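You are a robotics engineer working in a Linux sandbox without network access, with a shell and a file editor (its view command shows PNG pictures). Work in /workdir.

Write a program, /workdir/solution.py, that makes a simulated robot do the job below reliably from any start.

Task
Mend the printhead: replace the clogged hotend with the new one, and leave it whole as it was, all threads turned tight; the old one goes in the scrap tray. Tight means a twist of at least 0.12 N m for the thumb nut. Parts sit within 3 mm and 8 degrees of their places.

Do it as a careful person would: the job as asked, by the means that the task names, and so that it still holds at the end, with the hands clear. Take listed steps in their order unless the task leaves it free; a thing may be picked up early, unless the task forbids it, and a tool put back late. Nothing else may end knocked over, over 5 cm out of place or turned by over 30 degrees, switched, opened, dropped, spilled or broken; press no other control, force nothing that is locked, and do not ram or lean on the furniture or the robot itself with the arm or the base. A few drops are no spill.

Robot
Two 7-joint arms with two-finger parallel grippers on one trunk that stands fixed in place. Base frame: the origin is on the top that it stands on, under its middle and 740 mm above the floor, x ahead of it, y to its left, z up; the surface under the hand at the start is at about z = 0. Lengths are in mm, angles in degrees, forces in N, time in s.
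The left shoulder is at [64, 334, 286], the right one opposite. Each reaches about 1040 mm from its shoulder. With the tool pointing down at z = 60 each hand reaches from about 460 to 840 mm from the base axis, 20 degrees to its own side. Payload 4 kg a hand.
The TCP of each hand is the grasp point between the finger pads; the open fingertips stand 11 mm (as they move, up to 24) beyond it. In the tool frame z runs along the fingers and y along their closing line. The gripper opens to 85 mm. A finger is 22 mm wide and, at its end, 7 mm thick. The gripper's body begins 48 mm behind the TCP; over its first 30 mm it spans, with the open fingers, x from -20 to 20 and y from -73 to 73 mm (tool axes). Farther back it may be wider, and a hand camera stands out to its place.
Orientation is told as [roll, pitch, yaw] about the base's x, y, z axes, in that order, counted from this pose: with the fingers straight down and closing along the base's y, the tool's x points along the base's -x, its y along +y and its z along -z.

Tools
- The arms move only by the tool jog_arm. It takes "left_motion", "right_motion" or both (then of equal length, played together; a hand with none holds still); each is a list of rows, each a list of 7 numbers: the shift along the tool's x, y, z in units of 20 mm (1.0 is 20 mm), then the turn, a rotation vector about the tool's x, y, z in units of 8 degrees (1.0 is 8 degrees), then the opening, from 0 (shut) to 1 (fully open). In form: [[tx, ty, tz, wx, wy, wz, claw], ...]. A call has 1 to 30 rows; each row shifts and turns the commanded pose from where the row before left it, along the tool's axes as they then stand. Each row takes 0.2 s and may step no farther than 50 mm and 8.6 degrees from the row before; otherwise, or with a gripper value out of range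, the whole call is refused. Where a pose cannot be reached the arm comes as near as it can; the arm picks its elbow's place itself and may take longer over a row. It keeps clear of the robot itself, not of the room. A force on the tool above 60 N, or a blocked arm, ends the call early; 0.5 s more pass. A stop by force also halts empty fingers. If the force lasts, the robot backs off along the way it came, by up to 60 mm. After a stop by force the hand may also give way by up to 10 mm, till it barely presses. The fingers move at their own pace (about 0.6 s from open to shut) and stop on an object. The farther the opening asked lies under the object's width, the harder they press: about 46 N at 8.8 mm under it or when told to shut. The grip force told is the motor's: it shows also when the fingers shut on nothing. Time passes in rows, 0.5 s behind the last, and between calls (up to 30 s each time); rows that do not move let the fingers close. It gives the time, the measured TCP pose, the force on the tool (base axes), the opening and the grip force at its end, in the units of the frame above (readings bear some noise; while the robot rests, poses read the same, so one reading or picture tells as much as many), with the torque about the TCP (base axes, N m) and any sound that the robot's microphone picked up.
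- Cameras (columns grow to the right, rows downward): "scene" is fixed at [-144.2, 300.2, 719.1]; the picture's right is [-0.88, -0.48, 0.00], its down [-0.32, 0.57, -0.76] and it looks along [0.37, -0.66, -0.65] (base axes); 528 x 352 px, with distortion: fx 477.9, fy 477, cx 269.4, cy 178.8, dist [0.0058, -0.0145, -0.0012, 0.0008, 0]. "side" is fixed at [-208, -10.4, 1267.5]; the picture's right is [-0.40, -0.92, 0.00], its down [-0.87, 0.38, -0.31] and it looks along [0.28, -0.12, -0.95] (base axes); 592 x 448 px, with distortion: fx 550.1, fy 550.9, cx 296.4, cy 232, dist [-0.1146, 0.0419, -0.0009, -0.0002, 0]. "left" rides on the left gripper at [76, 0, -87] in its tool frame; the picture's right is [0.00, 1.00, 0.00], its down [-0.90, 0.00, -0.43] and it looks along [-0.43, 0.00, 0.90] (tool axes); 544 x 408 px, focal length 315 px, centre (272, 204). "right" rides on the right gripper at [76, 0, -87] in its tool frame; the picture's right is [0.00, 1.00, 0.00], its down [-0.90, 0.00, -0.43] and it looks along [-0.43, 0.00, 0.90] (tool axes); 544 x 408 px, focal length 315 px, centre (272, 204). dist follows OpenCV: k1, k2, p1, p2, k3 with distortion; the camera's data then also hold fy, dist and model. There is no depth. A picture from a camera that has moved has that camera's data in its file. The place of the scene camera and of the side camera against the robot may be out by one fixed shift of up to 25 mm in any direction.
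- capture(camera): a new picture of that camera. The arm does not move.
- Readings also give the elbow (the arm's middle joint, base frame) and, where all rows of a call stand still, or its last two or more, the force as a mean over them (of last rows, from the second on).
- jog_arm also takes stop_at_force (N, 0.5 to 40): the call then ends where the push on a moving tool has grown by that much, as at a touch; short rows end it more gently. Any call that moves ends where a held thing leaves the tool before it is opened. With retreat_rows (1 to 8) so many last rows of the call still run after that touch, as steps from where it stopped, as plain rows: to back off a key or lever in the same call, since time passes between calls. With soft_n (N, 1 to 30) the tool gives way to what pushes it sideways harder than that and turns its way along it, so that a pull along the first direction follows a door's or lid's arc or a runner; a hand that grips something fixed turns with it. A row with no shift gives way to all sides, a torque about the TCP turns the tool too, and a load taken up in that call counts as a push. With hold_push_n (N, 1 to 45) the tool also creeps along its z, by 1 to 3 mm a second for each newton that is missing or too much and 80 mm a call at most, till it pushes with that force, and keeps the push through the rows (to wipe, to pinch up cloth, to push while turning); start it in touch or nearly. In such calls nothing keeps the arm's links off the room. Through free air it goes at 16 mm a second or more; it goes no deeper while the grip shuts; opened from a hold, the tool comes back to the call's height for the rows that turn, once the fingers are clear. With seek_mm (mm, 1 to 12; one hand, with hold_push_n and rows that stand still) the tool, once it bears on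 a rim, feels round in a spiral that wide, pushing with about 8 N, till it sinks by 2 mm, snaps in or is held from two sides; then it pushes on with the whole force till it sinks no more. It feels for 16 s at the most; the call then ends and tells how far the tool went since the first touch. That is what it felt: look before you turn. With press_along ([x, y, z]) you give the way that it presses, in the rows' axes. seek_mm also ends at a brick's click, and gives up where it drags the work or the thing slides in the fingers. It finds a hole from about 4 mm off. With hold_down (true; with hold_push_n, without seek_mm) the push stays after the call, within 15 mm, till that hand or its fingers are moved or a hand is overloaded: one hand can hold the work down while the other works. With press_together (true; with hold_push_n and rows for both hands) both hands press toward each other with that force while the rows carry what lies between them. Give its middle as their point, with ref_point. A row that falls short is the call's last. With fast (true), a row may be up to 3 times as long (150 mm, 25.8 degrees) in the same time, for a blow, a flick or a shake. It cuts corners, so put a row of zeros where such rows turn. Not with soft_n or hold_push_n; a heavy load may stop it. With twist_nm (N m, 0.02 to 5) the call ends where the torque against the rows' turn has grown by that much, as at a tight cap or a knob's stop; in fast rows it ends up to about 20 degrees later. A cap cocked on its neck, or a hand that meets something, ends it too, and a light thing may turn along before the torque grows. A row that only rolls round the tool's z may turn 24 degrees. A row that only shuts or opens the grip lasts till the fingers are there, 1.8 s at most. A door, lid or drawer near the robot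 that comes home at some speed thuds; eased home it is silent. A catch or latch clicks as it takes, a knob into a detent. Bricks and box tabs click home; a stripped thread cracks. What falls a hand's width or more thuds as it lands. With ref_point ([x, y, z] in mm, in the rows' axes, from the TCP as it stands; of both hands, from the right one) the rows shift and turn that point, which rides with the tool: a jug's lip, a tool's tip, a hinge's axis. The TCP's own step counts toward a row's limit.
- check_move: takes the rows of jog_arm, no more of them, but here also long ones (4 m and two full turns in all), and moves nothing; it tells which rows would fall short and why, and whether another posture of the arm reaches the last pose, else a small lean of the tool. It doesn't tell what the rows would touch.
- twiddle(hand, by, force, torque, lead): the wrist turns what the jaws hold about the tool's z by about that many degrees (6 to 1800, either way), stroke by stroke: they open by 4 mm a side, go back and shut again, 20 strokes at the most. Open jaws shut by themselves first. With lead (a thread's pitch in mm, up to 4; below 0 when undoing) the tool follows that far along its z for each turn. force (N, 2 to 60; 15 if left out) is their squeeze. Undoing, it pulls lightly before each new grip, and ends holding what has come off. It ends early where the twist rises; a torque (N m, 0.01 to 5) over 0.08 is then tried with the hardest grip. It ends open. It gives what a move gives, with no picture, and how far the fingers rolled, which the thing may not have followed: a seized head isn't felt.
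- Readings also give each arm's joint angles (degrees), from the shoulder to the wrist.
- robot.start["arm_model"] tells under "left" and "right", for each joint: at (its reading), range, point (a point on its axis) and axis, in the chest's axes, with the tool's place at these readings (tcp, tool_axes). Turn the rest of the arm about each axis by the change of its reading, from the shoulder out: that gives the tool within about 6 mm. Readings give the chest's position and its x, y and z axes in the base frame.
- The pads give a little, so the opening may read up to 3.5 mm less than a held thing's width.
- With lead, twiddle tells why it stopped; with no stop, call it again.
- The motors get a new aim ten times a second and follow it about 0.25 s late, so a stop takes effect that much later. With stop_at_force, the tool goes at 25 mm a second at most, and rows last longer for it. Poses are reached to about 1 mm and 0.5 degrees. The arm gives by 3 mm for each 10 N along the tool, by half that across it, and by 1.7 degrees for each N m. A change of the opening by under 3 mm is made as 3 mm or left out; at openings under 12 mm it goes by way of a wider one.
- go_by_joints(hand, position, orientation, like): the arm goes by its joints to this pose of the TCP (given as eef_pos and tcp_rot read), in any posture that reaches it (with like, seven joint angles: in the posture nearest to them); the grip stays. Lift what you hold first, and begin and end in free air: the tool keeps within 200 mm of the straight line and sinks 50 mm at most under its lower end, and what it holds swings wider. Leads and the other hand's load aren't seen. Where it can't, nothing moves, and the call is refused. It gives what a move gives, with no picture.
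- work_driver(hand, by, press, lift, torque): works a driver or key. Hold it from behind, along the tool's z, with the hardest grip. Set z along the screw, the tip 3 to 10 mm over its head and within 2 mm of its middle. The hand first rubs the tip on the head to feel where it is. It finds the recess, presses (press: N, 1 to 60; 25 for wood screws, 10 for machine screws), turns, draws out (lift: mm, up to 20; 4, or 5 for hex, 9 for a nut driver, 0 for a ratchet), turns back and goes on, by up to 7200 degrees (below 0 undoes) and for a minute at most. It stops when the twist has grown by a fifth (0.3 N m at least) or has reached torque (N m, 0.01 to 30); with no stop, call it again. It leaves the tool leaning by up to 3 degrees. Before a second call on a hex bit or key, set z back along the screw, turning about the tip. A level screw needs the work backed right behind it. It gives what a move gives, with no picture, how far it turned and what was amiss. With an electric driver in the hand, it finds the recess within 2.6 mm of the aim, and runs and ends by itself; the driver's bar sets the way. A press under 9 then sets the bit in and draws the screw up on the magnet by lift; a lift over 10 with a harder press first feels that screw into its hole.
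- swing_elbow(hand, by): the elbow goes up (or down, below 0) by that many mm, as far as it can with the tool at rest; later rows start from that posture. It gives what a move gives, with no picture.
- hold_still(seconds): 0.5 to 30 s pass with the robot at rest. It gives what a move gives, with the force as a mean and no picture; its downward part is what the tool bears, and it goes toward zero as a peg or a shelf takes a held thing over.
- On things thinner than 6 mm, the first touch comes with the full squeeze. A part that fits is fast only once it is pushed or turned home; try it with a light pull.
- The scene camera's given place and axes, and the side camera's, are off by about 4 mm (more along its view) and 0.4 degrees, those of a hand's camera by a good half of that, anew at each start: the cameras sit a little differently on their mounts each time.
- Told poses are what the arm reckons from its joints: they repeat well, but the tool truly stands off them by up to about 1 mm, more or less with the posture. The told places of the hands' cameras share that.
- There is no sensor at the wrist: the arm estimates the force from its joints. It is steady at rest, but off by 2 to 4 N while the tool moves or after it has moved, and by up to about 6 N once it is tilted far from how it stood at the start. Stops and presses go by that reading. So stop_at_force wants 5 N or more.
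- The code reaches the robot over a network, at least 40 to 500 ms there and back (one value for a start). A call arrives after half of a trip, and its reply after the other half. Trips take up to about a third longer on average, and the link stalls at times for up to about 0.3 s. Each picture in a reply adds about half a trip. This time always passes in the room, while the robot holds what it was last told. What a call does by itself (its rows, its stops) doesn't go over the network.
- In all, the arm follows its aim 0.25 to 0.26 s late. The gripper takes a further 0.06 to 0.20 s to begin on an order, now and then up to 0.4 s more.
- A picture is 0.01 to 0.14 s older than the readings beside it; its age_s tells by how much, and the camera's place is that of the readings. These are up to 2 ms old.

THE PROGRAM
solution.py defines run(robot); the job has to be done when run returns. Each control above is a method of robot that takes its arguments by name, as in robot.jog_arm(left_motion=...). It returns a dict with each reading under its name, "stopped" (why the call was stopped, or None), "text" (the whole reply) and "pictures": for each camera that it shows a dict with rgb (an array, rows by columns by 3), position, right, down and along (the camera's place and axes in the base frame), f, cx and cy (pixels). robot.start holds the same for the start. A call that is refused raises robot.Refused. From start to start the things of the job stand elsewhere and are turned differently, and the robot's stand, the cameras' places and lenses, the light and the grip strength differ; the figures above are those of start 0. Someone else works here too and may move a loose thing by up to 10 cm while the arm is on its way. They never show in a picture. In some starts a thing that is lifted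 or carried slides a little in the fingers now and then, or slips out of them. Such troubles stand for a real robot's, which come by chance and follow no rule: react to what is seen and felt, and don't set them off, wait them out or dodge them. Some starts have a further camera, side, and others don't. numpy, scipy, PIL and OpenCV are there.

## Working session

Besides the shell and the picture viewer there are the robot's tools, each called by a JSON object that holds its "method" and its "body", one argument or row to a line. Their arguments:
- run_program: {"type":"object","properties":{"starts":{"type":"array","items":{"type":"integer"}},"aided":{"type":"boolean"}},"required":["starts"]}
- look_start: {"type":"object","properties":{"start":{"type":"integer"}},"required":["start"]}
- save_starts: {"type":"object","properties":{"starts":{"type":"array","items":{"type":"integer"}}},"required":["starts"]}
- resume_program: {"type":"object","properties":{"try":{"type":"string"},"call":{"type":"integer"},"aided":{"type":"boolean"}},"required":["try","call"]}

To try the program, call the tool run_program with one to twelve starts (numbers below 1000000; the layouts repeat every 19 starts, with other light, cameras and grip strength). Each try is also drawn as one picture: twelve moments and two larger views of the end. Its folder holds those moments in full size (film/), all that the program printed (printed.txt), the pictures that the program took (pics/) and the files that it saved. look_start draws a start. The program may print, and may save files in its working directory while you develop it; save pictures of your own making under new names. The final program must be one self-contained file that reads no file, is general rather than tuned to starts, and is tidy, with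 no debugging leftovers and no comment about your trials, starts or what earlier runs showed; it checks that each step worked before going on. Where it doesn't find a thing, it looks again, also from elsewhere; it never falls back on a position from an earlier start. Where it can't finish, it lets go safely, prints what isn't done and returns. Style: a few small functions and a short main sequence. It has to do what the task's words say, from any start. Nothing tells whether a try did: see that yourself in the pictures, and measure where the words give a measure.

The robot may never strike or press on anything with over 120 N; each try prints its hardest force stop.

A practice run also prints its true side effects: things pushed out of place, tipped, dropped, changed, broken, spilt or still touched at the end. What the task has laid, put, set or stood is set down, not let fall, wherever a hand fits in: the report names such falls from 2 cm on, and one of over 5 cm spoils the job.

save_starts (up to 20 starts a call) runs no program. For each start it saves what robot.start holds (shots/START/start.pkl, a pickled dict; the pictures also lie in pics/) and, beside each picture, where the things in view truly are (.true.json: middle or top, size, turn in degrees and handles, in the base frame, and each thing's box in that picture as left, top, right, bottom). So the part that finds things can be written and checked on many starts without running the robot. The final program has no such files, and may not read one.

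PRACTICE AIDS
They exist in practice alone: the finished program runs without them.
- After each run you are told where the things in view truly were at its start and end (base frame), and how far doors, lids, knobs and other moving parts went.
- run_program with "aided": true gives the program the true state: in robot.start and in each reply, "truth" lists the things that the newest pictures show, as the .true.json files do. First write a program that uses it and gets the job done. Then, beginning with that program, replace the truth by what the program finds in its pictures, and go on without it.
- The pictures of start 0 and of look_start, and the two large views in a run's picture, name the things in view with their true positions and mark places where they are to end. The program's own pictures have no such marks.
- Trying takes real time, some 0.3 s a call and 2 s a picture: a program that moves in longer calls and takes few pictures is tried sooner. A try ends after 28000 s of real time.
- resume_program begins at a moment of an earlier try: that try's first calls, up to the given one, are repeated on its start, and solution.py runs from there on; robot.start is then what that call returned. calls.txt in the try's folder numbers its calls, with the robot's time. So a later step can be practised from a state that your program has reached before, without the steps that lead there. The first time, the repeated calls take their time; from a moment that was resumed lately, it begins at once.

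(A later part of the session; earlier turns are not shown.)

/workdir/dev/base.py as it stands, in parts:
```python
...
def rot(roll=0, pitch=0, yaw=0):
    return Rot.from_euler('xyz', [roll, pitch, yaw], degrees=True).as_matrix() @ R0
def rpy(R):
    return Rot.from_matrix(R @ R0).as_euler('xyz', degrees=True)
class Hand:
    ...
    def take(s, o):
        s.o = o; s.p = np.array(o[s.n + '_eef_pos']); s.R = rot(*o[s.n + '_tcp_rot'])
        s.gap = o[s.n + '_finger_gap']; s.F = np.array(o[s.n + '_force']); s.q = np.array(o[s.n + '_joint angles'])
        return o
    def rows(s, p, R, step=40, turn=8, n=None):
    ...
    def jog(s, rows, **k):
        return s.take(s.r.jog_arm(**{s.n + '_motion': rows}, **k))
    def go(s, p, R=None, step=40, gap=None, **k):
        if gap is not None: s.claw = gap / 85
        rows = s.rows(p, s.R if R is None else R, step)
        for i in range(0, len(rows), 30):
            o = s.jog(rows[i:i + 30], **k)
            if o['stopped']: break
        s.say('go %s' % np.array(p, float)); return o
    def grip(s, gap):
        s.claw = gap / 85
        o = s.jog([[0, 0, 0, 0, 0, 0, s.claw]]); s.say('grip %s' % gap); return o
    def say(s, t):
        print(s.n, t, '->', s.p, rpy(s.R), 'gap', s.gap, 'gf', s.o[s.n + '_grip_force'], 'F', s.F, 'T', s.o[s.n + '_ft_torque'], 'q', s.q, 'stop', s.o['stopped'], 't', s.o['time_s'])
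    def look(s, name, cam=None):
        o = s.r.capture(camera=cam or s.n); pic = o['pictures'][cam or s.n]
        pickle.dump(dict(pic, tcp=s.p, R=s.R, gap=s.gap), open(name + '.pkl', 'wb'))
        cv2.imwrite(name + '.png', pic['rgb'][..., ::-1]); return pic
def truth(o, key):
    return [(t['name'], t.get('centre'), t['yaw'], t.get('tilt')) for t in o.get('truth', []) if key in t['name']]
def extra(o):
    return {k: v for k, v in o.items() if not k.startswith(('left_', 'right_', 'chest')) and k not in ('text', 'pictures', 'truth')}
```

View /workdir/v/a.png

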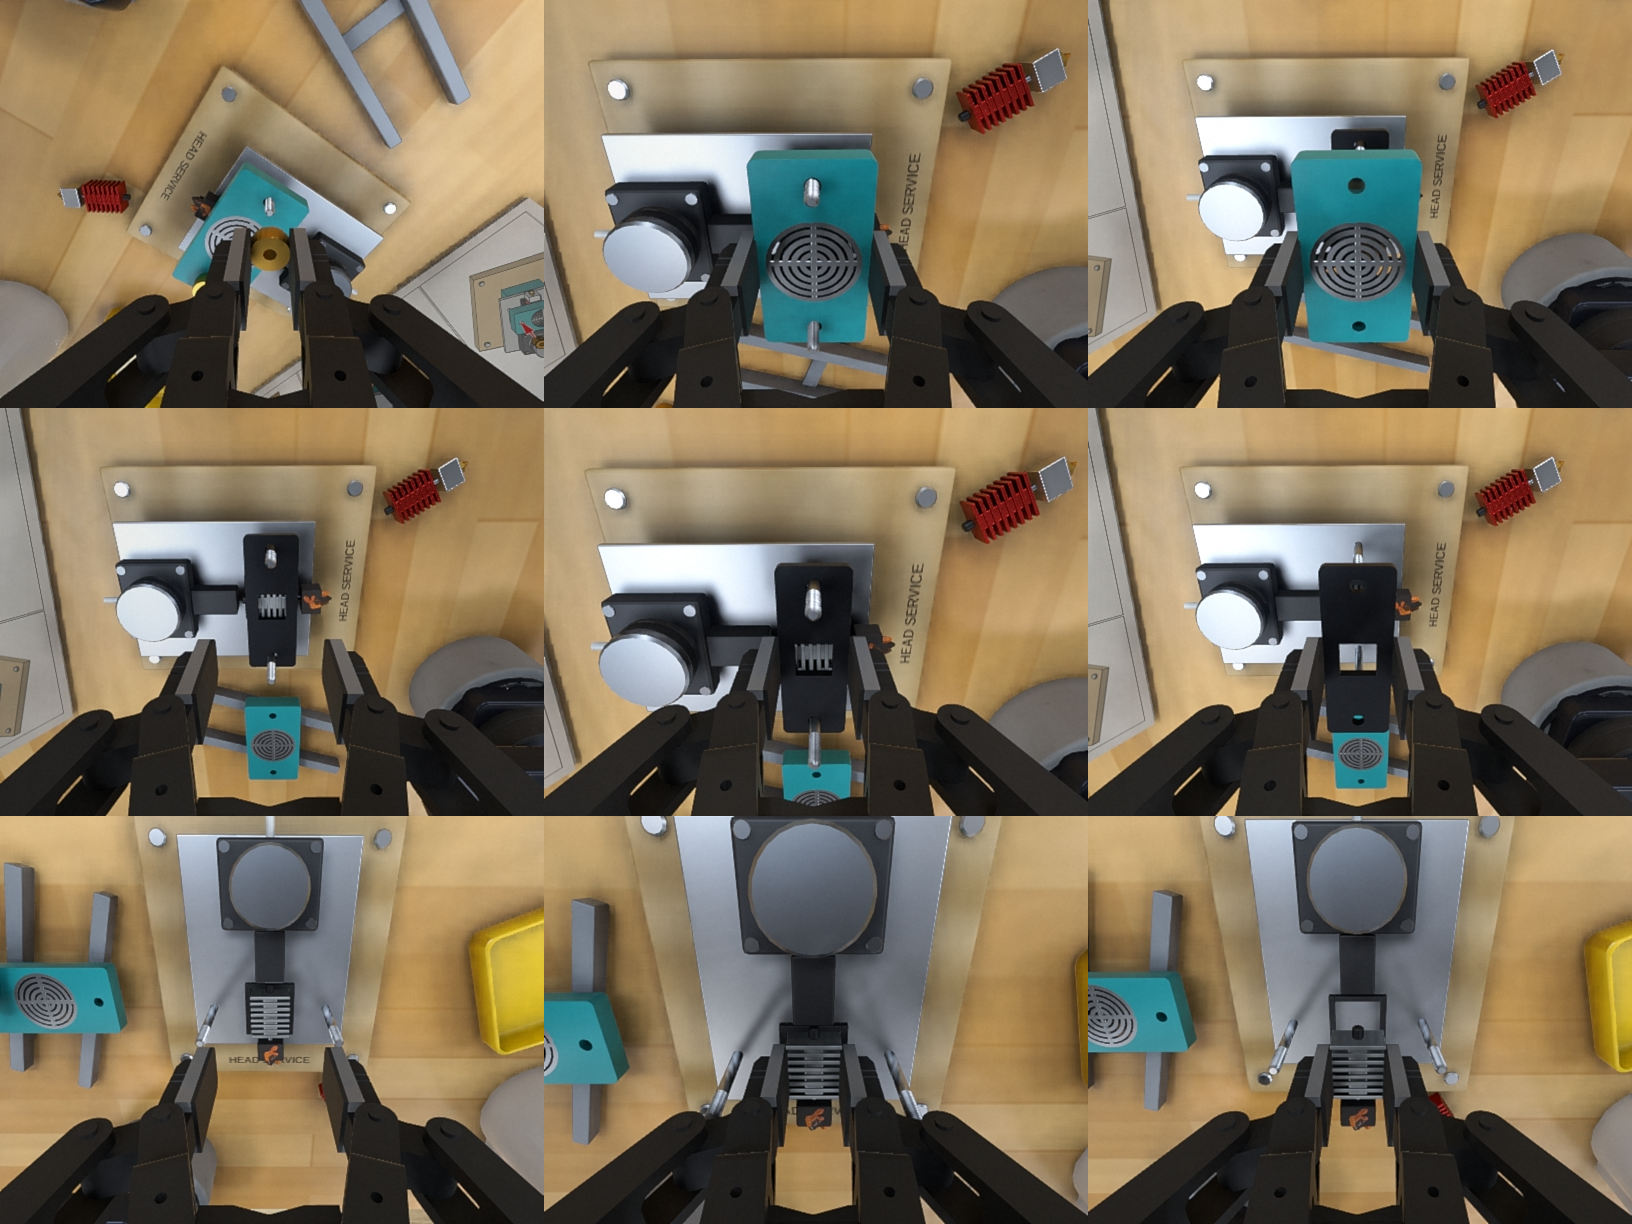

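```bash
cd /workdir/runs/004_start0; cat > /workdir/dev/p.sh <<'EOF'
sed -e 's/; the commanded pose now.*got//; s/the force on the tool changed by as much as was asked/force/; s/^left //; s/ T \[[^]]*\]//; s/  */ /g' | cut -c1-260
EOF
sed -n 53,60p printed.txt | sh /workdir/dev/p.sh; ls film;  python3 -c "
import cv2,numpy as np
im=[cv2.imread(x+'.png') for x in ['p2','p3','p4','h2']]
im=[cv2.resize(i[90:330,110:430],None,fx=2.5,fy=2.5,interpolation=cv2.INTER_CUBIC) for i in im]
cv2.imwrite('/workdir/v/a.png',np.vstack([np.hstack(im[:2]),np.hstack(im[2:])]))
"
```

```text
go [ 170. -100. 120.] -> [ 169.8 -100.2 119. ] [-0.2 -0.1 89.7] gap 46.4 gf 0.1 F [1.3 2. 1.3] q [ 66.8 32. -12.9 102.3 9.6 46.8 5.8] stop None t 589.1
go [ 170. -100. 120.] -> [ 170.3 -100. 121.1] [ -0.1 -0.4 -179.6] gap 46.4 gf 0.0 F [ 1.5 0.7 -1.7] q [ 83.5 31.1 12.2 102.7 -9. 47.3 -67.4] stop None t 592.4
go [ 168. -100. 62.] -> [ 169. -100. 66.8] [ 0.4 -0.2 -179.8] gap 34.3 gf 0.0 F [-0.5 3.1 12.8] q [ 82.6 36.4 10.5 106.2 -10.6 38.1 -66. ] stop None t 594.3
go [ 168. -100. 62.] -> [ 168.9 -100.2 64.7] [ 0.6 -0.1 -179.7] gap 34.0 gf 0.0 F [ 1.8 5.8 19.5] q [ 82.6 36.5 10.4 106.5 -10.7 37.3 -66. ] stop None t 595.3
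grip 10 -> [168.6 -99.9 64. ] [ 0. 0. -180.] gap 21.9 gf 45.9 F [-0.2 5.4 17.1] q [ 82.9 36.9 10.7 106. -10.3 38.1 -66.2] stop None t 597.6
go [ 168. -100. 100.] -> [166.5 -99.9 93. ] [ 0.1 0. 179.9] gap 21.9 gf 45.9 F [ 0.5 0.2 -1.8] q [ 83.7 33.7 11.4 104.9 -9.4 42.3 -67.2] stop None t 600.7
go [ 190. -301. 120.] -> [ 178.9 -136.1 107.7] [-12.7 -0.9 179.1] gap 21.9 gf 45.8 F [2.2 8.2 0.6] q [ 44.3 71.4 -82.1 79.8 62.9 96.3 -121.2] stop stopped in row 5 (left hand): the arm was blocked; the commanded pose is now the measured one t 606.5
go [ 190. -301. 45.] -> [ 179.2 -164.9 97. ] [-14.7 -1.4 178.9] gap 21.9 gf 45.3 F [-0.3 1.1 -1.7] q [ 49. 73.3 -79.3 70.6 62.8 98.4 -116.3] stop None t 607.6
00_0s.png
01_12s.png
02_30s.png
03_42s.png
04_53s.png
05_70s.png
06_143s.png
07_295s.png
08_379s.png
09_513s.png
10_601s.png
11_653s.png
```

View /workdir/v/a.png

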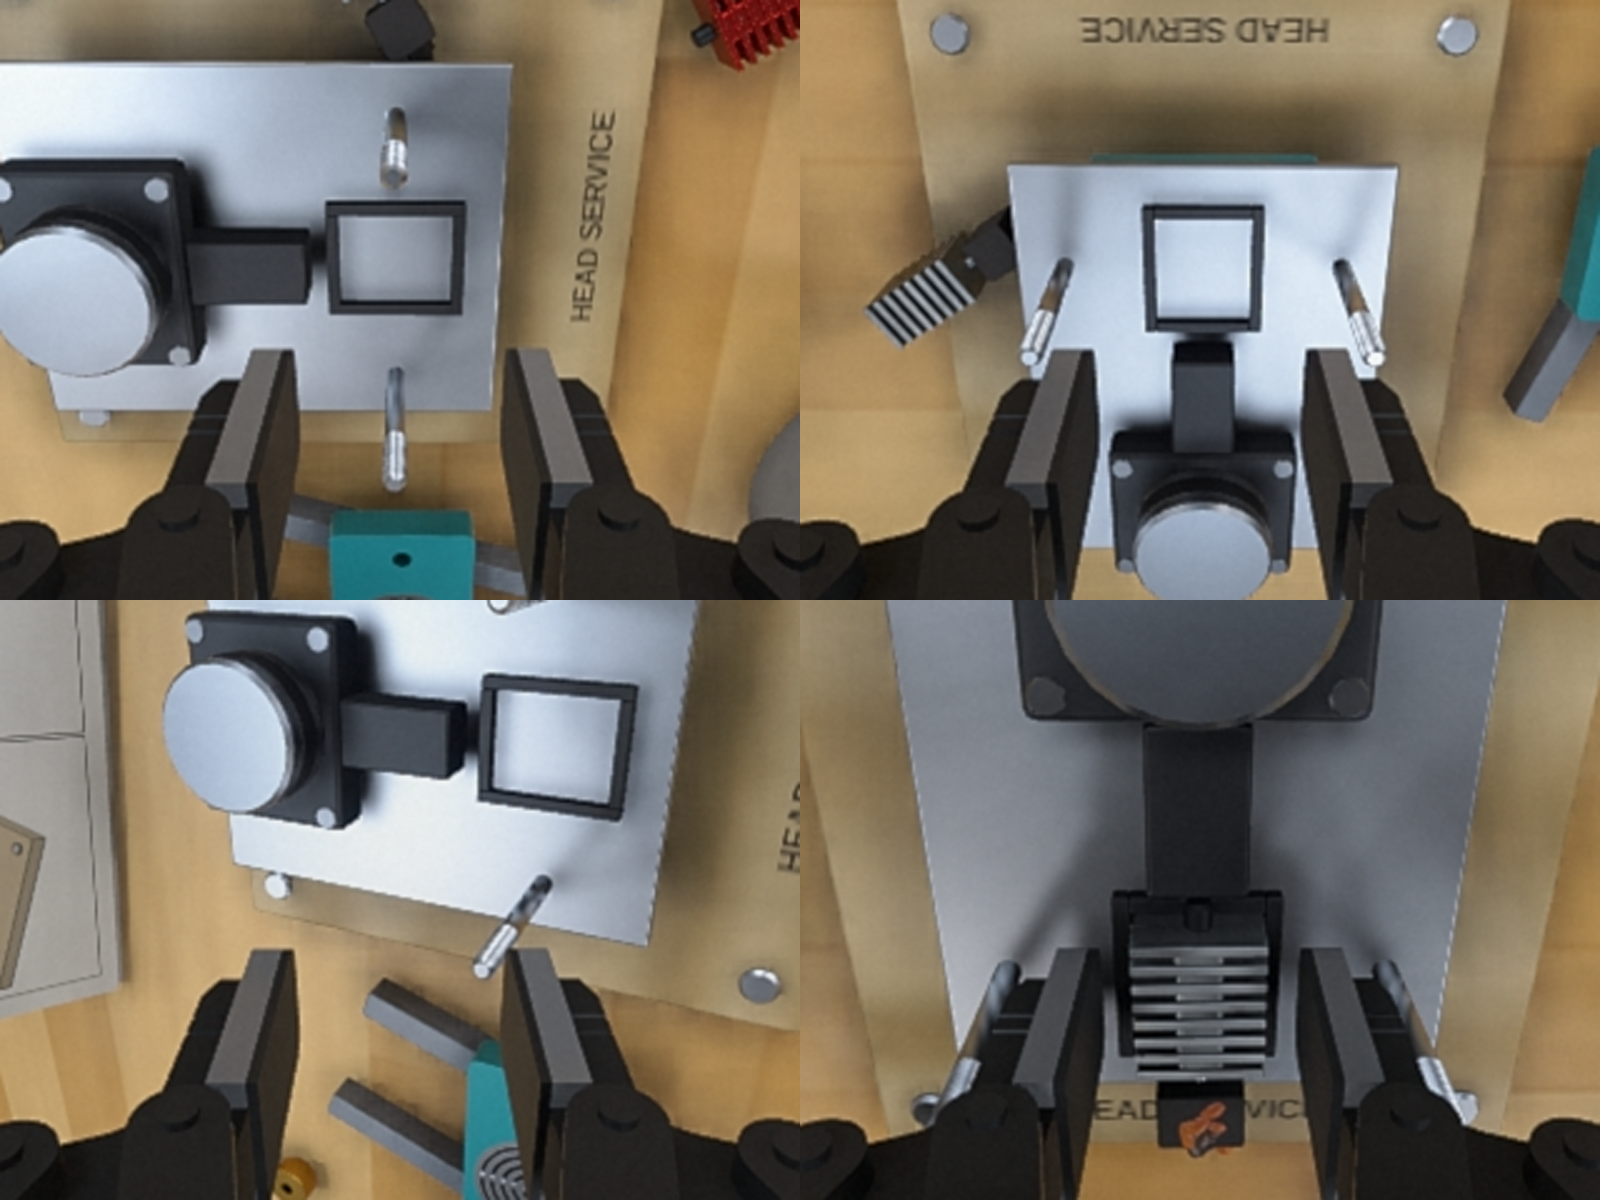

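View /workdir/runs/004_start0/film.png

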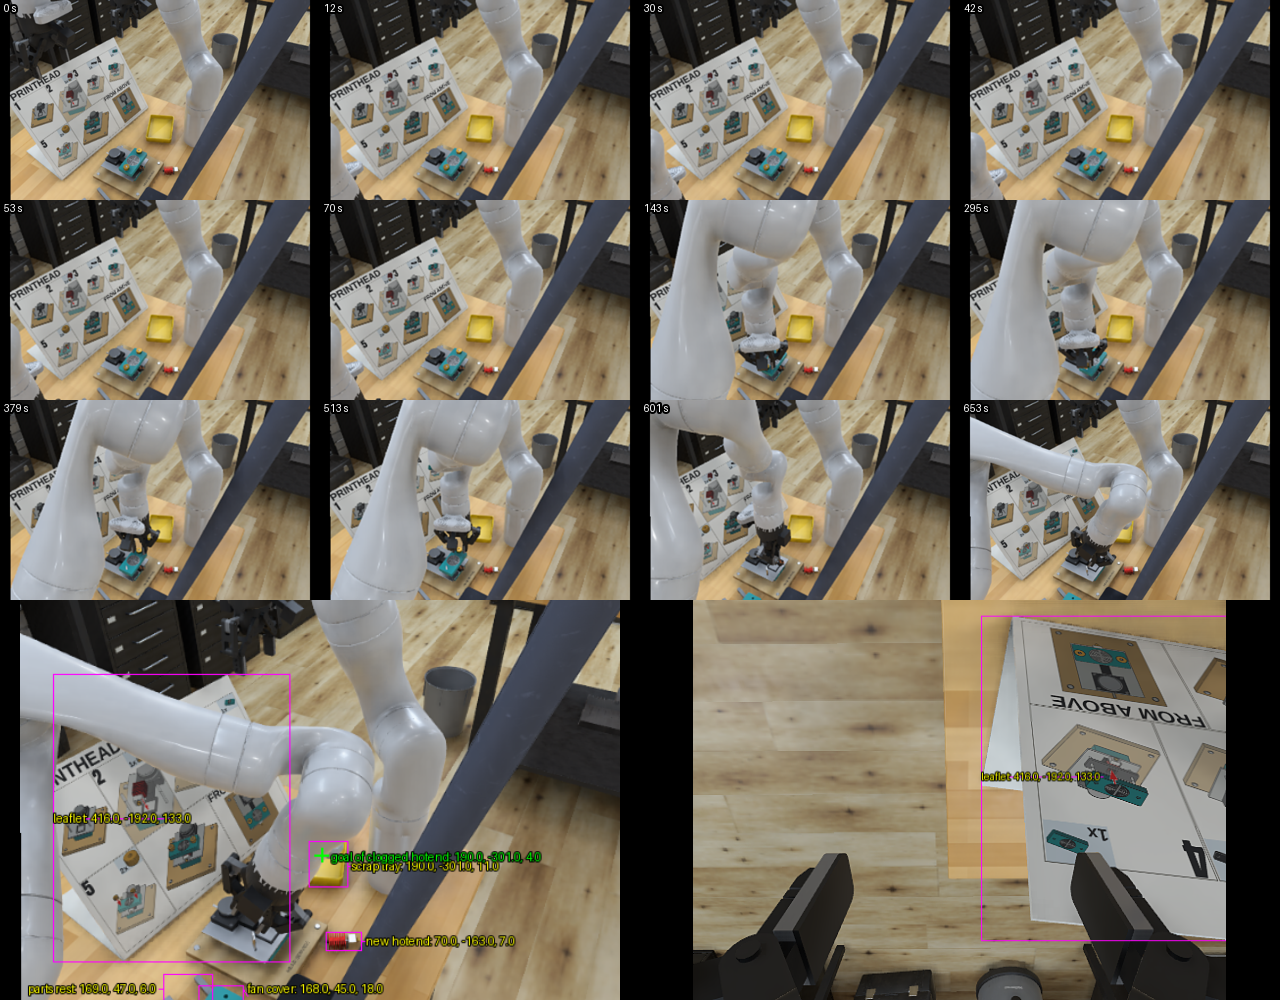

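```bash
cd /workdir; cat >> dev/base.py <<'EOF'
def fk(model, q, chest=np.array([0, 0, 286.])):
    R = np.eye(3); t = np.zeros(3); pts = []; axs = []
    for p, a, d in zip(np.array(model['point']), np.array(model['axis']), np.radians(np.array(q, float) - model['at'])):
        pts.append(R @ p + t + chest); axs.append(R @ a)
        Ri = Rot.from_rotvec(a / np.linalg.norm(a) * d).as_matrix()
        t = t + R @ (p - Ri @ p); R = R @ Ri
    return R @ np.array(model['tcp']) + t + chest, R @ np.array(model['tool_axes']).T, np.array(pts), np.array(axs)
def byjoints(H, q):
    p, R, _, _ = fk(H.r.start['arm_model'][H.n], q)
    H.take(H.r.go_by_joints(hand=H.n, position=[float(x) for x in p], orientation=[float(x) for x in rpy(R)], like=[float(x) for x in q])); H.say('joints %s' % p)
def check(H, *poses):
    p0, R0_ = H.p, H.R; rows = []
    for p, R in poses:
        rows += H.rows(p, R, step=100, turn=30); H.p, H.R = np.array(p, float), R
    H.p, H.R = p0, R0_
    return H.r.check_move(**{H.n + '_motion': rows})['text'], len(rows)
EOF
python3 - <<'EOF'
exec(open('/workdir/dev/base.py').read())
s=pickle.load(open('/workdir/shots/4/start.pkl','rb'))
for h in ('left','right'):
    m=s['arm_model'][h]; print(m['at'])
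    p,R,pts,axs=fk(m,[0]*7); print(p,rpy(R)); print(np.c_[pts,axs])
m=s['arm_model']['right']
for q in ([0,-30,90,90,0,80,0],[0,-30,90,100,-30,80,-90],[0,-25,90,110,-30,70,-90],[0,-25,90,110,30,70,-90],[-15,-30,110,110,30,80,-90]):
    p,R,pts,axs=fk(m,q); print(q,p,rpy(R),pts[3],pts[5])
for i in range(19):
    s=pickle.load(open(f'/workdir/shots/{i}/start.pkl','rb')); print(i,s['left_joint angles'],s['right_joint angles'])
EOF
```

```text
[37.01, 33.37, -11.73, 47.71, 6.54, 99.4, 134.23]
[  60.    328.71 1330.62] [-180.      0.01   -0.01]
[[  60.    330.    157.7     0.      0.     -1.  ]
 [  59.97  335.36  286.      0.      1.      0.  ]
 [  60.02  341.75  496.42    0.     -0.      1.  ]
 [  60.04  335.38  706.8     0.      1.     -0.  ]
 [  60.04  329.03  915.25    0.     -0.      1.  ]
 [  60.06  328.83 1021.12    0.      1.      0.  ]
 [  60.03  328.67 1188.52    0.     -0.      1.  ]]
[13.0, 17.34, 42.9, 96.64, -12.41, 70.89, -147.31]
[  60.   -328.64 1330.66] [-180.     -0.01    0.01]
[[  60.   -330.    157.7     0.      0.      1.  ]
 [  60.   -335.34  286.     -0.      1.      0.  ]
 [  59.95 -341.7   496.45    0.      0.     -1.  ]
 [  60.01 -335.39  706.8    -0.      1.     -0.  ]
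 [  59.98 -328.91  915.23    0.     -0.     -1.  ]
 [  59.91 -328.83 1021.16   -0.      1.     -0.  ]
 [  59.95 -328.65 1188.66    0.      0.     -1.  ]]
[0, -30, 90, 90, 0, 80, 0] [  13.25 -709.76  393.02] [-30.38   8.65  84.96] [-144.97 -341.79  653.56] [-139.33 -656.14  656.9 ]
[0, -30, 90, 100, -30, 80, -90] [ 154.66 -658.44  452.83] [  7.11 -59.26  -9.78] [-144.97 -341.79  653.56] [-112.09 -651.38  609.63]
[0, -25, 90, 110, -30, 70, -90] [ 186.41 -650.53  389.76] [ 10.51 -52.36 -16.27] [-112.16 -341.78  670.03] [ -60.86 -637.21  575.42]
[0, -25, 90, 110, 30, 70, -90] [ -77.02 -650.42  266.59] [-1.91  3.43  9.86] [-112.16 -341.78  670.03] [ -60.78 -637.19  575.38]
[-15, -30, 110, 110, 30, 80, -90] [-198.15 -472.29  217.32] [ 17.2   -1.67 -22.8 ] [-141.94 -290.33  653.36] [-241.8  -553.27  512.83]
0 [41.2, 29.0, -21.1, 61.0, 10.0, 91.7, 120.5] [44.6, 22.5, 86.7, 102.5, -23.1, 77.1, -132.8]
1 [42.1, 38.2, -9.2, 58.7, 5.7, 83.4, 130.0] [-9.1, 24.0, 31.7, 82.5, -12.6, 77.1, -138.7]
2 [49.8, 38.1, 6.2, 54.1, -3.9, 87.9, 135.3] [21.9, 17.5, 58.5, 81.8, -14.9, 88.8, -144.3]
3 [35.0, 31.4, -12.1, 51.1, 6.4, 97.9, 135.6] [-18.5, 24.2, 27.0, 79.2, -11.0, 79.1, -134.5]
4 [37.0, 33.4, -11.7, 47.7, 6.5, 99.4, 134.2] [13.0, 17.3, 42.9, 96.6, -12.4, 70.9, -147.3]
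5 [32.0, 32.2, -19.0, 51.7, 10.1, 97.4, 133.0] [-2.8, 15.9, 36.3, 90.0, -9.6, 77.2, -139.9]
6 [33.5, 36.3, -24.5, 47.9, 14.3, 97.9, 128.4] [26.8, 13.7, 62.7, 84.6, -12.2, 89.0, -144.5]
7 [45.3, 35.3, 3.5, 43.5, -2.0, 101.2, 137.1] [31.5, 19.2, 70.2, 86.6, -18.0, 86.7, -141.3]
8 [43.8, 32.7, 3.9, 48.2, -2.1, 99.2, 139.2] [-15.5, 10.8, 25.1, 86.9, -4.6, 83.2, -139.4]
9 [43.9, 32.8, 3.9, 47.9, -2.1, 99.2, 139.1] [-14.9, 26.0, 29.2, 80.2, -12.7, 77.0, -135.6]
10 [46.5, 33.8, 8.0, 47.4, -4.6, 98.9, 139.4] [3.9, 14.4, 38.8, 94.6, -9.3, 74.4, -143.4]
11 [50.1, 27.2, -3.6, 61.8, 1.7, 91.0, 126.7] [-25.7, 21.5, 22.9, 79.5, -8.3, 80.5, -131.6]
12 [28.2, 42.5, -18.7, 44.5, 12.5, 94.5, 138.8] [8.1, 9.8, 40.7, 97.4, -6.6, 75.3, -146.2]
13 [34.4, 30.6, -11.7, 52.5, 6.0, 97.4, 136.3] [19.7, 11.8, 52.0, 89.7, -9.4, 82.9, -147.2]
14 [41.8, 30.1, 3.2, 54.1, -1.6, 95.7, 140.9] [-0.1, 3.3, 24.3, 91.4, -1.4, 85.7, -155.5]
15 [29.6, 41.6, -12.8, 50.2, 8.5, 89.0, 140.6] [11.9, 19.6, 50.1, 85.3, -15.0, 82.1, -141.4]
16 [46.8, 36.9, 4.8, 40.7, -3.0, 102.5, 136.4] [-21.2, 23.0, 25.1, 77.6, -9.6, 81.5, -134.1]
17 [35.7, 49.1, -15.8, 35.1, 12.0, 96.7, 135.3] [-17.7, 3.9, 18.4, 91.1, -1.5, 85.2, -143.9]
18 [27.7, 34.9, -53.8, 56.6, 28.2, 99.8, 109.1] [-2.2, 6.0, 31.3, 91.2, -3.1, 83.7, -146.4]
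```

```bash
cd /workdir; cat > dev/e4.py <<'EOF'
def run(robot):
    L = Hand(robot, 'left'); Rt = Hand(robot, 'right')
    c = np.array([t['centre'] for t in robot.start['truth'] if t['name'] == 'fan cover'][0]); c[2] = 0
    Rt.go([Rt.p[0], Rt.p[1], 380])
    byjoints(Rt, [-30,0,40,100,10,75,-130])
    byjoints(Rt, [0,-25,90,110,30,70,-90])
    L.go([250, -50, 380], rot(0,0,135), gap=28)
    L.go(c + [70,0,200], rot(0,0,180)); L.look('a')
    for nm, p in (('nutR', [0,-34,93]), ('nutL', [0,34,93]), ('mid', [0,0,64])):
        for yaw in (60, 90, 120, 150, 180, 210, 240, 270):
            t, n = check(L, (c + [70,0,200], rot(0,0,yaw)), (c + p + [0,0,60], rot(0,0,yaw)), (c + p, rot(0,0,yaw)))
            print(nm, yaw, n, t)
EOF
cat dev/base.py dev/e4.py > solution.py
```

```text
(no output)
```

{"method": "run_program", "body": {
  "starts": [4,1],
  "aided": true
}}

```text
start 4: the program ran to its end; ended at 19 s after 30 calls; force stops 0; side effects: none; picture: runs/005_start4/film.png
truly, at the start (base frame, mm): new hotend middle [241.0, -589.0, 7.0], turned -69.0 degrees; hotend clamp middle [170.0, -300.0, 52.0], turned -90.0 degrees; fan cover middle [170.0, -300.0, 61.0], turned -90.0 degrees; thumb nut middle [170.0, -266.0, 72.0], turned -90.0 degrees; thumb nut middle [170.0, -334.0, 72.0], turned -90.0 degrees; clogged hotend middle [158.0, -300.0, 43.0], turned -90.0 degrees; scrap top [298.0, -430.0, 4.0], turned 4.0 degrees; leaflet middle [503.0, -329.0, 133.0], turned -89.0 degrees; scrap tray middle [298.0, -430.0, 11.0], turned 4.0 degrees; tape measure middle [520.0, 0.0, 33.0], turned 82.0 degrees
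truly, at the end (base frame, mm): new hotend middle [241.0, -589.0, 7.0], turned -69.0 degrees; hotend clamp middle [170.0, -300.0, 52.0], turned -90.0 degrees; fan cover middle [170.0, -300.0, 61.0], turned -90.0 degrees; thumb nut middle [170.0, -266.0, 72.0], turned -90.0 degrees; thumb nut middle [170.0, -334.0, 72.0], turned -90.0 degrees; clogged hotend middle [158.0, -300.0, 43.0], turned -90.0 degrees; scrap top [298.0, -430.0, 4.0], turned 4.0 degrees; scrap tray middle [298.0, -430.0, 11.0], turned 4.0 degrees; parts rest middle [213.0, -153.0, 6.0], turned -106.0 degrees; leaflet middle [503.0, -329.0, 133.0], turned -89.0 degrees; tape measure middle [520.0, 0.0, 33.0], turned 82.0 degrees
aches the last pose from here; it does with the tool turned by [-11.0, 11.0, 0.0] degrees about the base axes)
nutR 210 4 left hand would fall short: row 4 (row 4: the arm would meet the robot's body; short by 28.0 mm and 0.0 degrees; no clear posture reaches the last pose from here; it does with the tool turned by [-14.0, 4.0, 0.0] degrees about the base axes)
nutR 240 5 left hand would fall short: row 4, 5 (row 4: the arm would meet the robot's body; short by 6.0 mm and 0.0 degrees; no clear posture reaches the last pose from here; it does with the tool turned by [-13.0, 7.0, 0.0] degrees about the base axes)
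nutR 270 6 left hand would fall short: row 5, 6 (row 5: the arm would meet the robot's body; short by 11.0 mm and 0.0 degrees; no clear posture reaches the last pose from here; it does with the tool turned by [-21.0, 21.0, 0.0] degrees about the base axes)
nutL 60 6 left hand would fall short: row 5, 6 (row 5: the arm would meet the other arm; short by 20.0 mm and 0.0 degrees; no clear posture reaches the last pose from here; it does with the tool turned by [-13.0, 7.0, 0.0] degrees about the base axes)
nutL 90 5 every row is in reach
nutL 120 4 every row is in reach
nutL 150 3 every row is in reach
nutL 180 3 every row is in reach
nutL 210 4 every row is in reach
nutL 240 5 every row is in reach
nutL 270 6 every row is in reach
mid 60 7 left hand would fall short: row 6, 7 (row 6: the arm would meet the other arm; short by 18.0 mm and 0.0 degrees; no clear posture reaches the last pose from here; it does with the tool turned by [-13.0, 7.0, 0.0] degrees about the base axes)
mid 90 6 left hand would fall short: row 5, 6 (row 5: the arm would meet the robot's body; short by 15.0 mm and 0.0 degrees; no clear posture reaches the last pose from here; it does with the tool turned by [-15.0, 0.0, 0.0] degrees about the base axes)
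mid 120 5 left hand would fall short: row 4, 5 (row 4: the arm would meet the robot's body; short by 15.0 mm and 0.0 degrees; no clear posture reaches the last pose from here; it does with the tool turned by [-14.0, 4.0, 0.0] degrees about the base axes)
mid 150 4 every row is in reach
mid 180 4 every row is in reach
mid 210 5 every row is in reach
mid 240 6 every row is in reach
mid 270 7 left hand would fall short: row 6, 7 (row 6: the arm would meet the robot's body; short by 15.0 mm and 0.0 degrees; no clear posture reaches the last pose from here; it does with the tool turned by [0.0, 15.0, 0.0] degrees about the base axes)

start 1: the program ran to its end; ended at 14 s after 30 calls; force stops 0; side effects: none; picture: runs/005_start1/film.png
truly, at the start (base frame, mm): new hotend middle [80.0, -166.0, 7.0], turned -160.0 degrees; fan cover middle [120.0, -50.0, 61.0], turned -90.0 degrees; thumb nut middle [120.0, -16.0, 72.0], turned -90.0 degrees; thumb nut middle [120.0, -84.0, 72.0], turned -90.0 degrees; clogged hotend middle [108.0, -50.0, 43.0], turned -90.0 degrees; scrap top [186.0, -219.0, 4.0], turned -96.0 degrees; leaflet middle [364.0, -152.0, 133.0], turned -93.0 degrees; scrap tray middle [186.0, -219.0, 11.0], turned -96.0 degrees; tape measure middle [470.0, 250.0, 33.0], turned 82.0 degrees
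truly, at the end (base frame, mm): new hotend middle [80.0, -166.0, 7.0], turned -160.0 degrees; hotend clamp middle [120.0, -50.0, 52.0], turned -90.0 degrees; fan cover middle [120.0, -50.0, 61.0], turned -90.0 degrees; thumb nut middle [120.0, -16.0, 72.0], turned -90.0 degrees; thumb nut middle [120.0, -84.0, 72.0], turned -90.0 degrees; clogged hotend middle [108.0, -50.0, 43.0], turned -90.0 degrees; scrap top [186.0, -219.0, 4.0], turned -96.0 degrees; leaflet middle [349.0, -149.0, 133.0], turned -90.0 degrees; scrap tray middle [186.0, -219.0, 11.0], turned -96.0 degrees; parts rest middle [13.0, 131.0, 6.0], turned -85.0 degrees; tape measure middle [470.0, 250.0, 33.0], turned 82.0 degrees
right go [ 464.6 -561.5  380. ] -> [ 464.3 -561.5  380. ] [-0.1  0.  -0.1] gap 85.0 gf 0.1 F [-0.1 -1.2 -1.3] T [0.14, -0.22, 0.01] q [  -9.8   22.3   32.8   67.8  -11.8   93.  -140.1] stop None t 1.2
right joints [ 133.05 -670.48  348.34] -> [ 132.7 -670.8  348.4] [-10.    4.5 -18.2] gap 85.0 gf 0.0 F [-1.5 -0.6  0.1] T [0.02, -0.47, 0.15] q [ -29.     0.1   41.1   99.9   10.    75.1 -129.8] stop None t 3.4
right joints [ -76.97 -650.52  266.59] -> [ -76.9 -650.8  266.5] [-1.7  3.3  9.8] gap 85.0 gf 0.1 F [0.5 0.5 0.1] T [-0.1, 0.02, 0.16] q [  0.5 -24.7  90.8 109.7  29.5  70.  -89.5] stop None t 6.4
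left go [250. -50. 380.] -> [250.  -50.  379.8] [ -0.1   0.3 135. ] gap 27.6 gf 0.0 F [ 0.3 -0.2  1.7] T [0.01, 0.09, -0.09] q [ 72.9  14.9  13.2  75.9  -3.2  89.3 -15.1] stop None t 10.3
left go [190. -50. 200.] -> [189.2 -49.9 199.2] [  -0.1   -0.2 -179.9] gap 27.6 gf 0.1 F [-0.6 -0.1  0.6] T [-0.15, 0.04, -0.12] q [ 84.9  19.7  18.5 104.5  -7.5  57.1 -63.4] stop None t 12.1
nutR 60 7 every row is in reach
nutR 90 6 every row is in reach
nutR 120 5 every row is in reach
nutR 150 4 every row is in reach
nutR 180 3 every row is in reach
nutR 210 3 every row is in reach
nutR 240 4 every row is in reach
nutR 270 5 every row is in reach
nutL 60 7 every row is in reach
nutL 90 6 every row is in reach
nutL 120 5 every row is in reach
nutL 150 4 every row is in reach
nutL 180 3 every row is in reach
nutL 210 3 every row is in reach
nutL 240 4 every row is in reach
nutL 270 5 every row is in reach
mid 60 8 every row is in reach
mid 90 7 every row is in reach
mid 120 6 every row is in reach
mid 150 5 every row is in reach
mid 180 4 every row is in reach
mid 210 4 every row is in reach
mid 240 5 every row is in reach
mid 270 6 every row is in reach
```

```bash
cd /workdir/runs; ls; cat 005*/printed.txt 006*/printed.txt | sed 's/(1 is at the shoulder)//' | sh ../dev/p.sh
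```

```text
002_start0
003_start0
004_start0
005_start1
005_start4
right go [ 464.6 -561.5 380. ] -> [ 464.3 -561.5 380. ] [-0.1 0. -0.1] gap 85.0 gf 0.1 F [-0.1 -1.2 -1.3] q [ -9.8 22.3 32.8 67.8 -11.8 93. -140.1] stop None t 1.2
right joints [ 133.05 -670.48 348.34] -> [ 132.7 -670.8 348.4] [-10. 4.5 -18.2] gap 85.0 gf 0.0 F [-1.5 -0.6 0.1] q [ -29. 0.1 41.1 99.9 10. 75.1 -129.8] stop None t 3.4
right joints [ -76.97 -650.52 266.59] -> [ -76.9 -650.8 266.5] [-1.7 3.3 9.8] gap 85.0 gf 0.1 F [0.5 0.5 0.1] q [ 0.5 -24.7 90.8 109.7 29.5 70. -89.5] stop None t 6.4
go [250. -50. 380.] -> [250. -50. 379.8] [ -0.1 0.3 135. ] gap 27.6 gf 0.0 F [ 0.3 -0.2 1.7] q [ 72.9 14.9 13.2 75.9 -3.2 89.3 -15.1] stop None t 10.3
go [190. -50. 200.] -> [189.2 -49.9 199.2] [ -0.1 -0.2 -179.9] gap 27.6 gf 0.1 F [-0.6 -0.1 0.6] q [ 84.9 19.7 18.5 104.5 -7.5 57.1 -63.4] stop None t 12.1
nutR 60 7 every row is in reach
nutR 90 6 every row is in reach
nutR 120 5 every row is in reach
nutR 150 4 every row is in reach
nutR 180 3 every row is in reach
nutR 210 3 every row is in reach
nutR 240 4 every row is in reach
nutR 270 5 every row is in reach
nutL 60 7 every row is in reach
nutL 90 6 every row is in reach
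nutL 120 5 every row is in reach
nutL 150 4 every row is in reach
nutL 180 3 every row is in reach
nutL 210 3 every row is in reach
nutL 240 4 every row is in reach
nutL 270 5 every row is in reach
mid 60 8 every row is in reach
mid 90 7 every row is in reach
mid 120 6 every row is in reach
mid 150 5 every row is in reach
mid 180 4 every row is in reach
mid 210 4 every row is in reach
mid 240 5 every row is in reach
mid 270 6 every row is in reach
right go [ 441.2 -462.3 380. ] -> [ 441. -462.5 380. ] [-0.1 -0.1 -0. ] gap 85.3 gf 0.1 F [ 0.7 0.4 -0.1] q [ 13.5 13.8 43.9 80.4 -9.6 89.4 -150.4] stop None t 1.2
right joints [ 133.04 -670.45 348.4 ] -> [ 132.4 -670.5 348.3] [-10. 4.4 -18.2] gap 85.3 gf 0.2 F [ 1.8 -0.4 0.1] q [ -23.9 -0.3 46.1 100.2 10.2 75. -130. ] stop None t 4.2
right joints [ -77.02 -650.42 266.59] -> [ -77. -650.5 266.5] [-2. 3.3 9.8] gap 85.3 gf 0.0 F [2.5 0.6 0. ] q [ -0.2 -24.8 90.2 110. 29.6 69.8 -89.6] stop None t 7.3
go [250. -50. 380.] -> [250.2 -49.9 380.4] [ -0.1 0.1 135.1] gap 28.1 gf 0.0 F [-0.6 0. 1.1] q [ 69.3 15.1 8.3 75.4 -2. 89.6 -16.4] stop None t 11.4
go [ 240. -300. 200.] -> [ 238.8 -300. 200.9] [ 0. -0.2 179.7] gap 28.1 gf 0.1 F [0.3 0.4 0.1] q [ 78.1 54.3 13.6 40. -11.2 86.7 -69.1] stop None t 14.5
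nutR 60 6 left hand would fall short: row 5, 6 (row 5: the arm would meet the other arm; short by 11.0 mm and 0.0 degrees; no clear posture reaches the last pose from here; it does with the tool turned by [-13.0, 7.0, 0.0] degrees about the base axes)
nutR 90 5 left hand would fall short: row 4, 5 (row 4: the arm would meet the robot's body; short by 11.0 mm and 0.0 degrees; no clear posture reaches the last pose from here; it does with the tool turned by [-21.0, 21.0, 0.0] degrees about the base axes)
nutR 120 4 left hand would fall short: row 4 (row 4: the arm would meet the robot's body; short by 58.0 mm and 0.0 degrees; no clear posture reaches the last pose from here; it does with the tool turned by [-8.0, 13.0, 0.0] degrees about the base axes)
nutR 150 3 left hand would fall short: row 3 (row 3: the arm would meet the robot's body; short by 29.0 mm and 0.0 degrees; no clear posture reaches the last pose from here; it does with the tool turned by [-14.0, -4.0, 0.0] degrees about the base axes)
nutR 180 3 left hand would fall short: row 3 (row 3: the arm would meet the robot's body; short by 29.0 mm and 0.0 degrees; no clear posture reaches the last pose from here; it does with the tool turned by [-11.0, 11.0, 0.0] degrees about the base axes)
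nutR 210 4 left hand would fall short: row 4 (row 4: the arm would meet the robot's body; short by 28.0 mm and 0.0 degrees; no clear posture reaches the last pose from here; it does with the tool turned by [-14.0, 4.0, 0.0] degrees about the base axes)
nutR 240 5 left hand would fall short: row 4, 5 (row 4: the arm would meet the robot's body; short by 6.0 mm and 0.0 degrees; no clear posture reaches the last pose from here; it does with the tool turned by [-13.0, 7.0, 0.0] degrees about the base axes)
nutR 270 6 left hand would fall short: row 5, 6 (row 5: the arm would meet the robot's body; short by 11.0 mm and 0.0 degrees; no clear posture reaches the last pose from here; it does with the tool turned by [-21.0, 21.0, 0.0] degrees about the base axes)
nutL 60 6 left hand would fall short: row 5, 6 (row 5: the arm would meet the other arm; short by 20.0 mm and 0.0 degrees; no clear posture reaches the last pose from here; it does with the tool turned by [-13.0, 7.0, 0.0] degrees about the base axes)
nutL 90 5 every row is in reach
nutL 120 4 every row is in reach
nutL 150 3 every row is in reach
nutL 180 3 every row is in reach
nutL 210 4 every row is in reach
nutL 240 5 every row is in reach
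nutL 270 6 every row is in reach
mid 60 7 left hand would fall short: row 6, 7 (row 6: the arm would meet the other arm; short by 18.0 mm and 0.0 degrees; no clear posture reaches the last pose from here; it does with the tool turned by [-13.0, 7.0, 0.0] degrees about the base axes)
mid 90 6 left hand would fall short: row 5, 6 (row 5: the arm would meet the robot's body; short by 15.0 mm and 0.0 degrees; no clear posture reaches the last pose from here; it does with the tool turned by [-15.0, 0.0, 0.0] degrees about the base axes)
mid 120 5 left hand would fall short: row 4, 5 (row 4: the arm would meet the robot's body; short by 15.0 mm and 0.0 degrees; no clear posture reaches the last pose from here; it does with the tool turned by [-14.0, 4.0, 0.0] degrees about the base axes)
mid 150 4 every row is in reach
mid 180 4 every row is in reach
mid 210 5 every row is in reach
mid 240 6 every row is in reach
mid 270 7 left hand would fall short: row 6, 7 (row 6: the arm would meet the robot's body; short by 15.0 mm and 0.0 degrees; no clear posture reaches the last pose from here; it does with the tool turned by [0.0, 15.0, 0.0] degrees about the base axes)cat: '006*/printed.txt': No such file or directory
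```

```bash
cd /workdir; cat > dev/e5.py <<'EOF'
def roll(L, deg, step=24, **k):
    n = int(np.ceil(abs(deg) / step))
    o = L.jog([[0,0,0,0,0,deg/n/8,L.claw]] * n, **k); L.say('roll %d' % deg); print('    ', extra(o), truth(o, 'nut')[:1]); return o
def run(robot):
    L = Hand(robot, 'left'); L.claw = 27/85
    L.go([170,-66,93], rot(0,0,-30+180)); L.go([170,-66,93], rot(0,0,0)); L.go([170,-66,93])
    for i in range(10):
        L.grip(16 if i else 8)
        roll(L, -270)
        if i >= 6:
            L.jog([[0,0,-0.1,0,0,0,L.claw]]); L.say('pull'); print(truth(L.o, 'nut')[:1])
            L.jog([[0,0,0.1,0,0,0,L.claw]]); L.say('back')
        if i == 9: break
        L.grip(27); L.jog([[0,0,-0.6/20,0,0,0,L.claw]]+[[0,0,0,0,0,270/12/8,L.claw]]*12); print(truth(L.o, 'nut')[:1])
    L.look('a')
    L.go(L.p+[0,0,15], step=2, stop_at_force=8); L.look('b')
EOF
cat dev/base.py dev/e5.py > solution.py
```

```text
(no output)
```

{"method": "resume_program", "body": {
  "try": "003_start0",
  "call": 54,
  "aided": true
}}

```text
start 0: the program ran to its end; ended at 209 s after 52 calls; force stops 0; side effects: ph nut0 is still touched; picture: runs/006_start0/film.png
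truly, at the start (base frame, mm): new hotend middle [70.0, -163.0, 7.0], turned -57.0 degrees; fan cover middle [170.0, -100.0, 61.0], turned -90.0 degrees; thumb nut middle [170.0, -66.0, 72.0], turned -90.0 degrees; thumb nut middle [170.0, -134.0, 72.0], turned -90.0 degrees; clogged hotend middle [158.0, -100.0, 43.0], turned -90.0 degrees; scrap top [190.0, -301.0, 4.0], turned -68.0 degrees; leaflet middle [416.0, -192.0, 133.0], turned -98.0 degrees; scrap tray middle [190.0, -301.0, 11.0], turned -68.0 degrees; parts rest middle [169.0, 47.0, 6.0], turned -108.0 degrees
truly, at the end (base frame, mm): new hotend middle [70.0, -163.0, 7.0], turned -57.0 degrees; fan cover middle [170.0, -100.0, 61.0], turned -89.0 degrees; thumb nut middle [170.0, -65.0, 92.0], turned 74.0 degrees; thumb nut middle [170.0, -134.0, 72.0], turned -90.0 degrees; clogged hotend middle [158.0, -100.0, 43.0], turned -90.0 degrees; scrap top [190.0, -301.0, 4.0], turned -68.0 degrees; parts rest middle [169.0, 47.0, 6.0], turned -108.0 degrees; scrap tray middle [190.0, -301.0, 11.0], turned -68.0 degrees; leaflet middle [416.0, -192.0, 133.0], turned -98.0 degrees; tape measure middle [520.0, 200.0, 33.0], turned 82.0 degrees
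170.1 -65.9  96.5] [ -0.1  -0.1 -89.5] gap 26.7 gf 0.0 F [-0.9  1.1 -1. ] T [-0.16, -0.3, 0.03] q [ 114.2   43.    62.   112.   -47.3   55.2 -119. ] stop None t 178.7
[('thumb nut', [170.0, -66.0, 77.0], -106.0, 0)]
left grip 16 -> [170.4 -65.8  96.8] [-0.3  0.1  0.5] gap 17.6 gf 17.3 F [1.9 1.3 0.3] T [-0.37, 0.1, -0.01] q [ 32.4  53.8 -71.3 109.2  58.4  63.8  51.6] stop None t 184.6
left roll -270 -> [169.9 -66.2  97.2] [ -0.1   0.1 -89.4] gap 17.6 gf 17.5 F [-0.8  0.7 -0.9] T [-0.11, -0.27, 0.15] q [ 114.3   43.1   62.   111.8  -47.1   55.4 -119.4] stop None t 189.2
     {'stopped': None, 'time_s': 189.2, "left joints allow a turn about the tool's z of": [360.0, 0.0]} [('thumb nut', [170.0, -66.0, 78.0], 164.0, 0)]
left pull -> [169.9 -66.1  99.4] [ -0.1   0.  -89.6] gap 17.6 gf 16.9 F [-1.4  1.1 -2.3] T [-0.15, -0.35, 0.13] q [ 114.3   42.8   62.1  111.7  -46.8   55.6 -119.5] stop None t 190.3
[('thumb nut', [170.0, -66.0, 80.0], 164.0, 0)]
left back -> [169.9 -65.9  97. ] [ -0.1   0.1 -89.6] gap 17.6 gf 17.0 F [-0.5  0.4 -1.2] T [-0.05, -0.26, 0.09] q [ 114.1   43.    61.8  111.8  -47.    55.3 -119.3] stop None t 191.3
left grip 27 -> [169.8 -65.9  97.2] [ -0.1   0.1 -89.6] gap 26.7 gf 0.0 F [-0.4  0.4 -0.9] T [-0.05, -0.26, 0.1] q [ 114.1   43.    61.9  111.8  -47.    55.3 -119.3] stop None t 192.6
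[('thumb nut', [170.0, -66.0, 77.0], 164.0, 0)]
left grip 16 -> [170.2 -65.7  97.5] [-0.1  0.1  0.6] gap 17.3 gf 17.2 F [2.3 0.8 0.3] T [-0.19, 0.26, 0.01] q [ 32.4  53.9 -71.5 109.   58.2  64.1  51.6] stop None t 198.6
left roll -270 -> [169.8 -65.7  97.9] [  0.   -0.2 -89.6] gap 17.3 gf 16.7 F [-1.   0.2 -0.2] T [-0.17, -0.44, -0.07] q [ 114.3   42.6   61.7  112.2  -47.    54.8 -119.3] stop None t 203.0
     {'stopped': None, 'time_s': 203.0, "left joints allow a turn about the tool's z of": [360.0, 0.0]} [('thumb nut', [170.0, -66.0, 77.0], 74.0, 0)]
left pull -> [169.8 -66.   99.8] [  0.   -0.2 -89.6] gap 17.3 gf 17.5 F [-1.2  0.4 -0.9] T [-0.13, -0.48, -0.04] q [ 114.3   42.3   61.8  112.   -46.6   54.9 -119.5] stop None t 204.1
[('thumb nut', [170.0, -66.0, 79.0], 74.0, 0)]
left back -> [170.1 -65.8  98.2] [ -0.   -0.2 -89.7] gap 17.3 gf 17.7 F [-2.6 -1.2 -0.1] T [0.03, -0.5, 0.03] q [ 114.1   42.5   61.6  112.1  -46.8   54.8 -119.3] stop None t 205.2
left go [170.1 -65.8 113.2] -> [169.8 -65.5 113.1] [  0.   -0.2 -89.6] gap 17.3 gf 17.5 F [-1.   1.2 -1.2] T [-0.18, -0.34, -0.01] q [ 115.2   41.    63.1  111.3  -44.8   56.4 -120.9] stop None t 208.3
```

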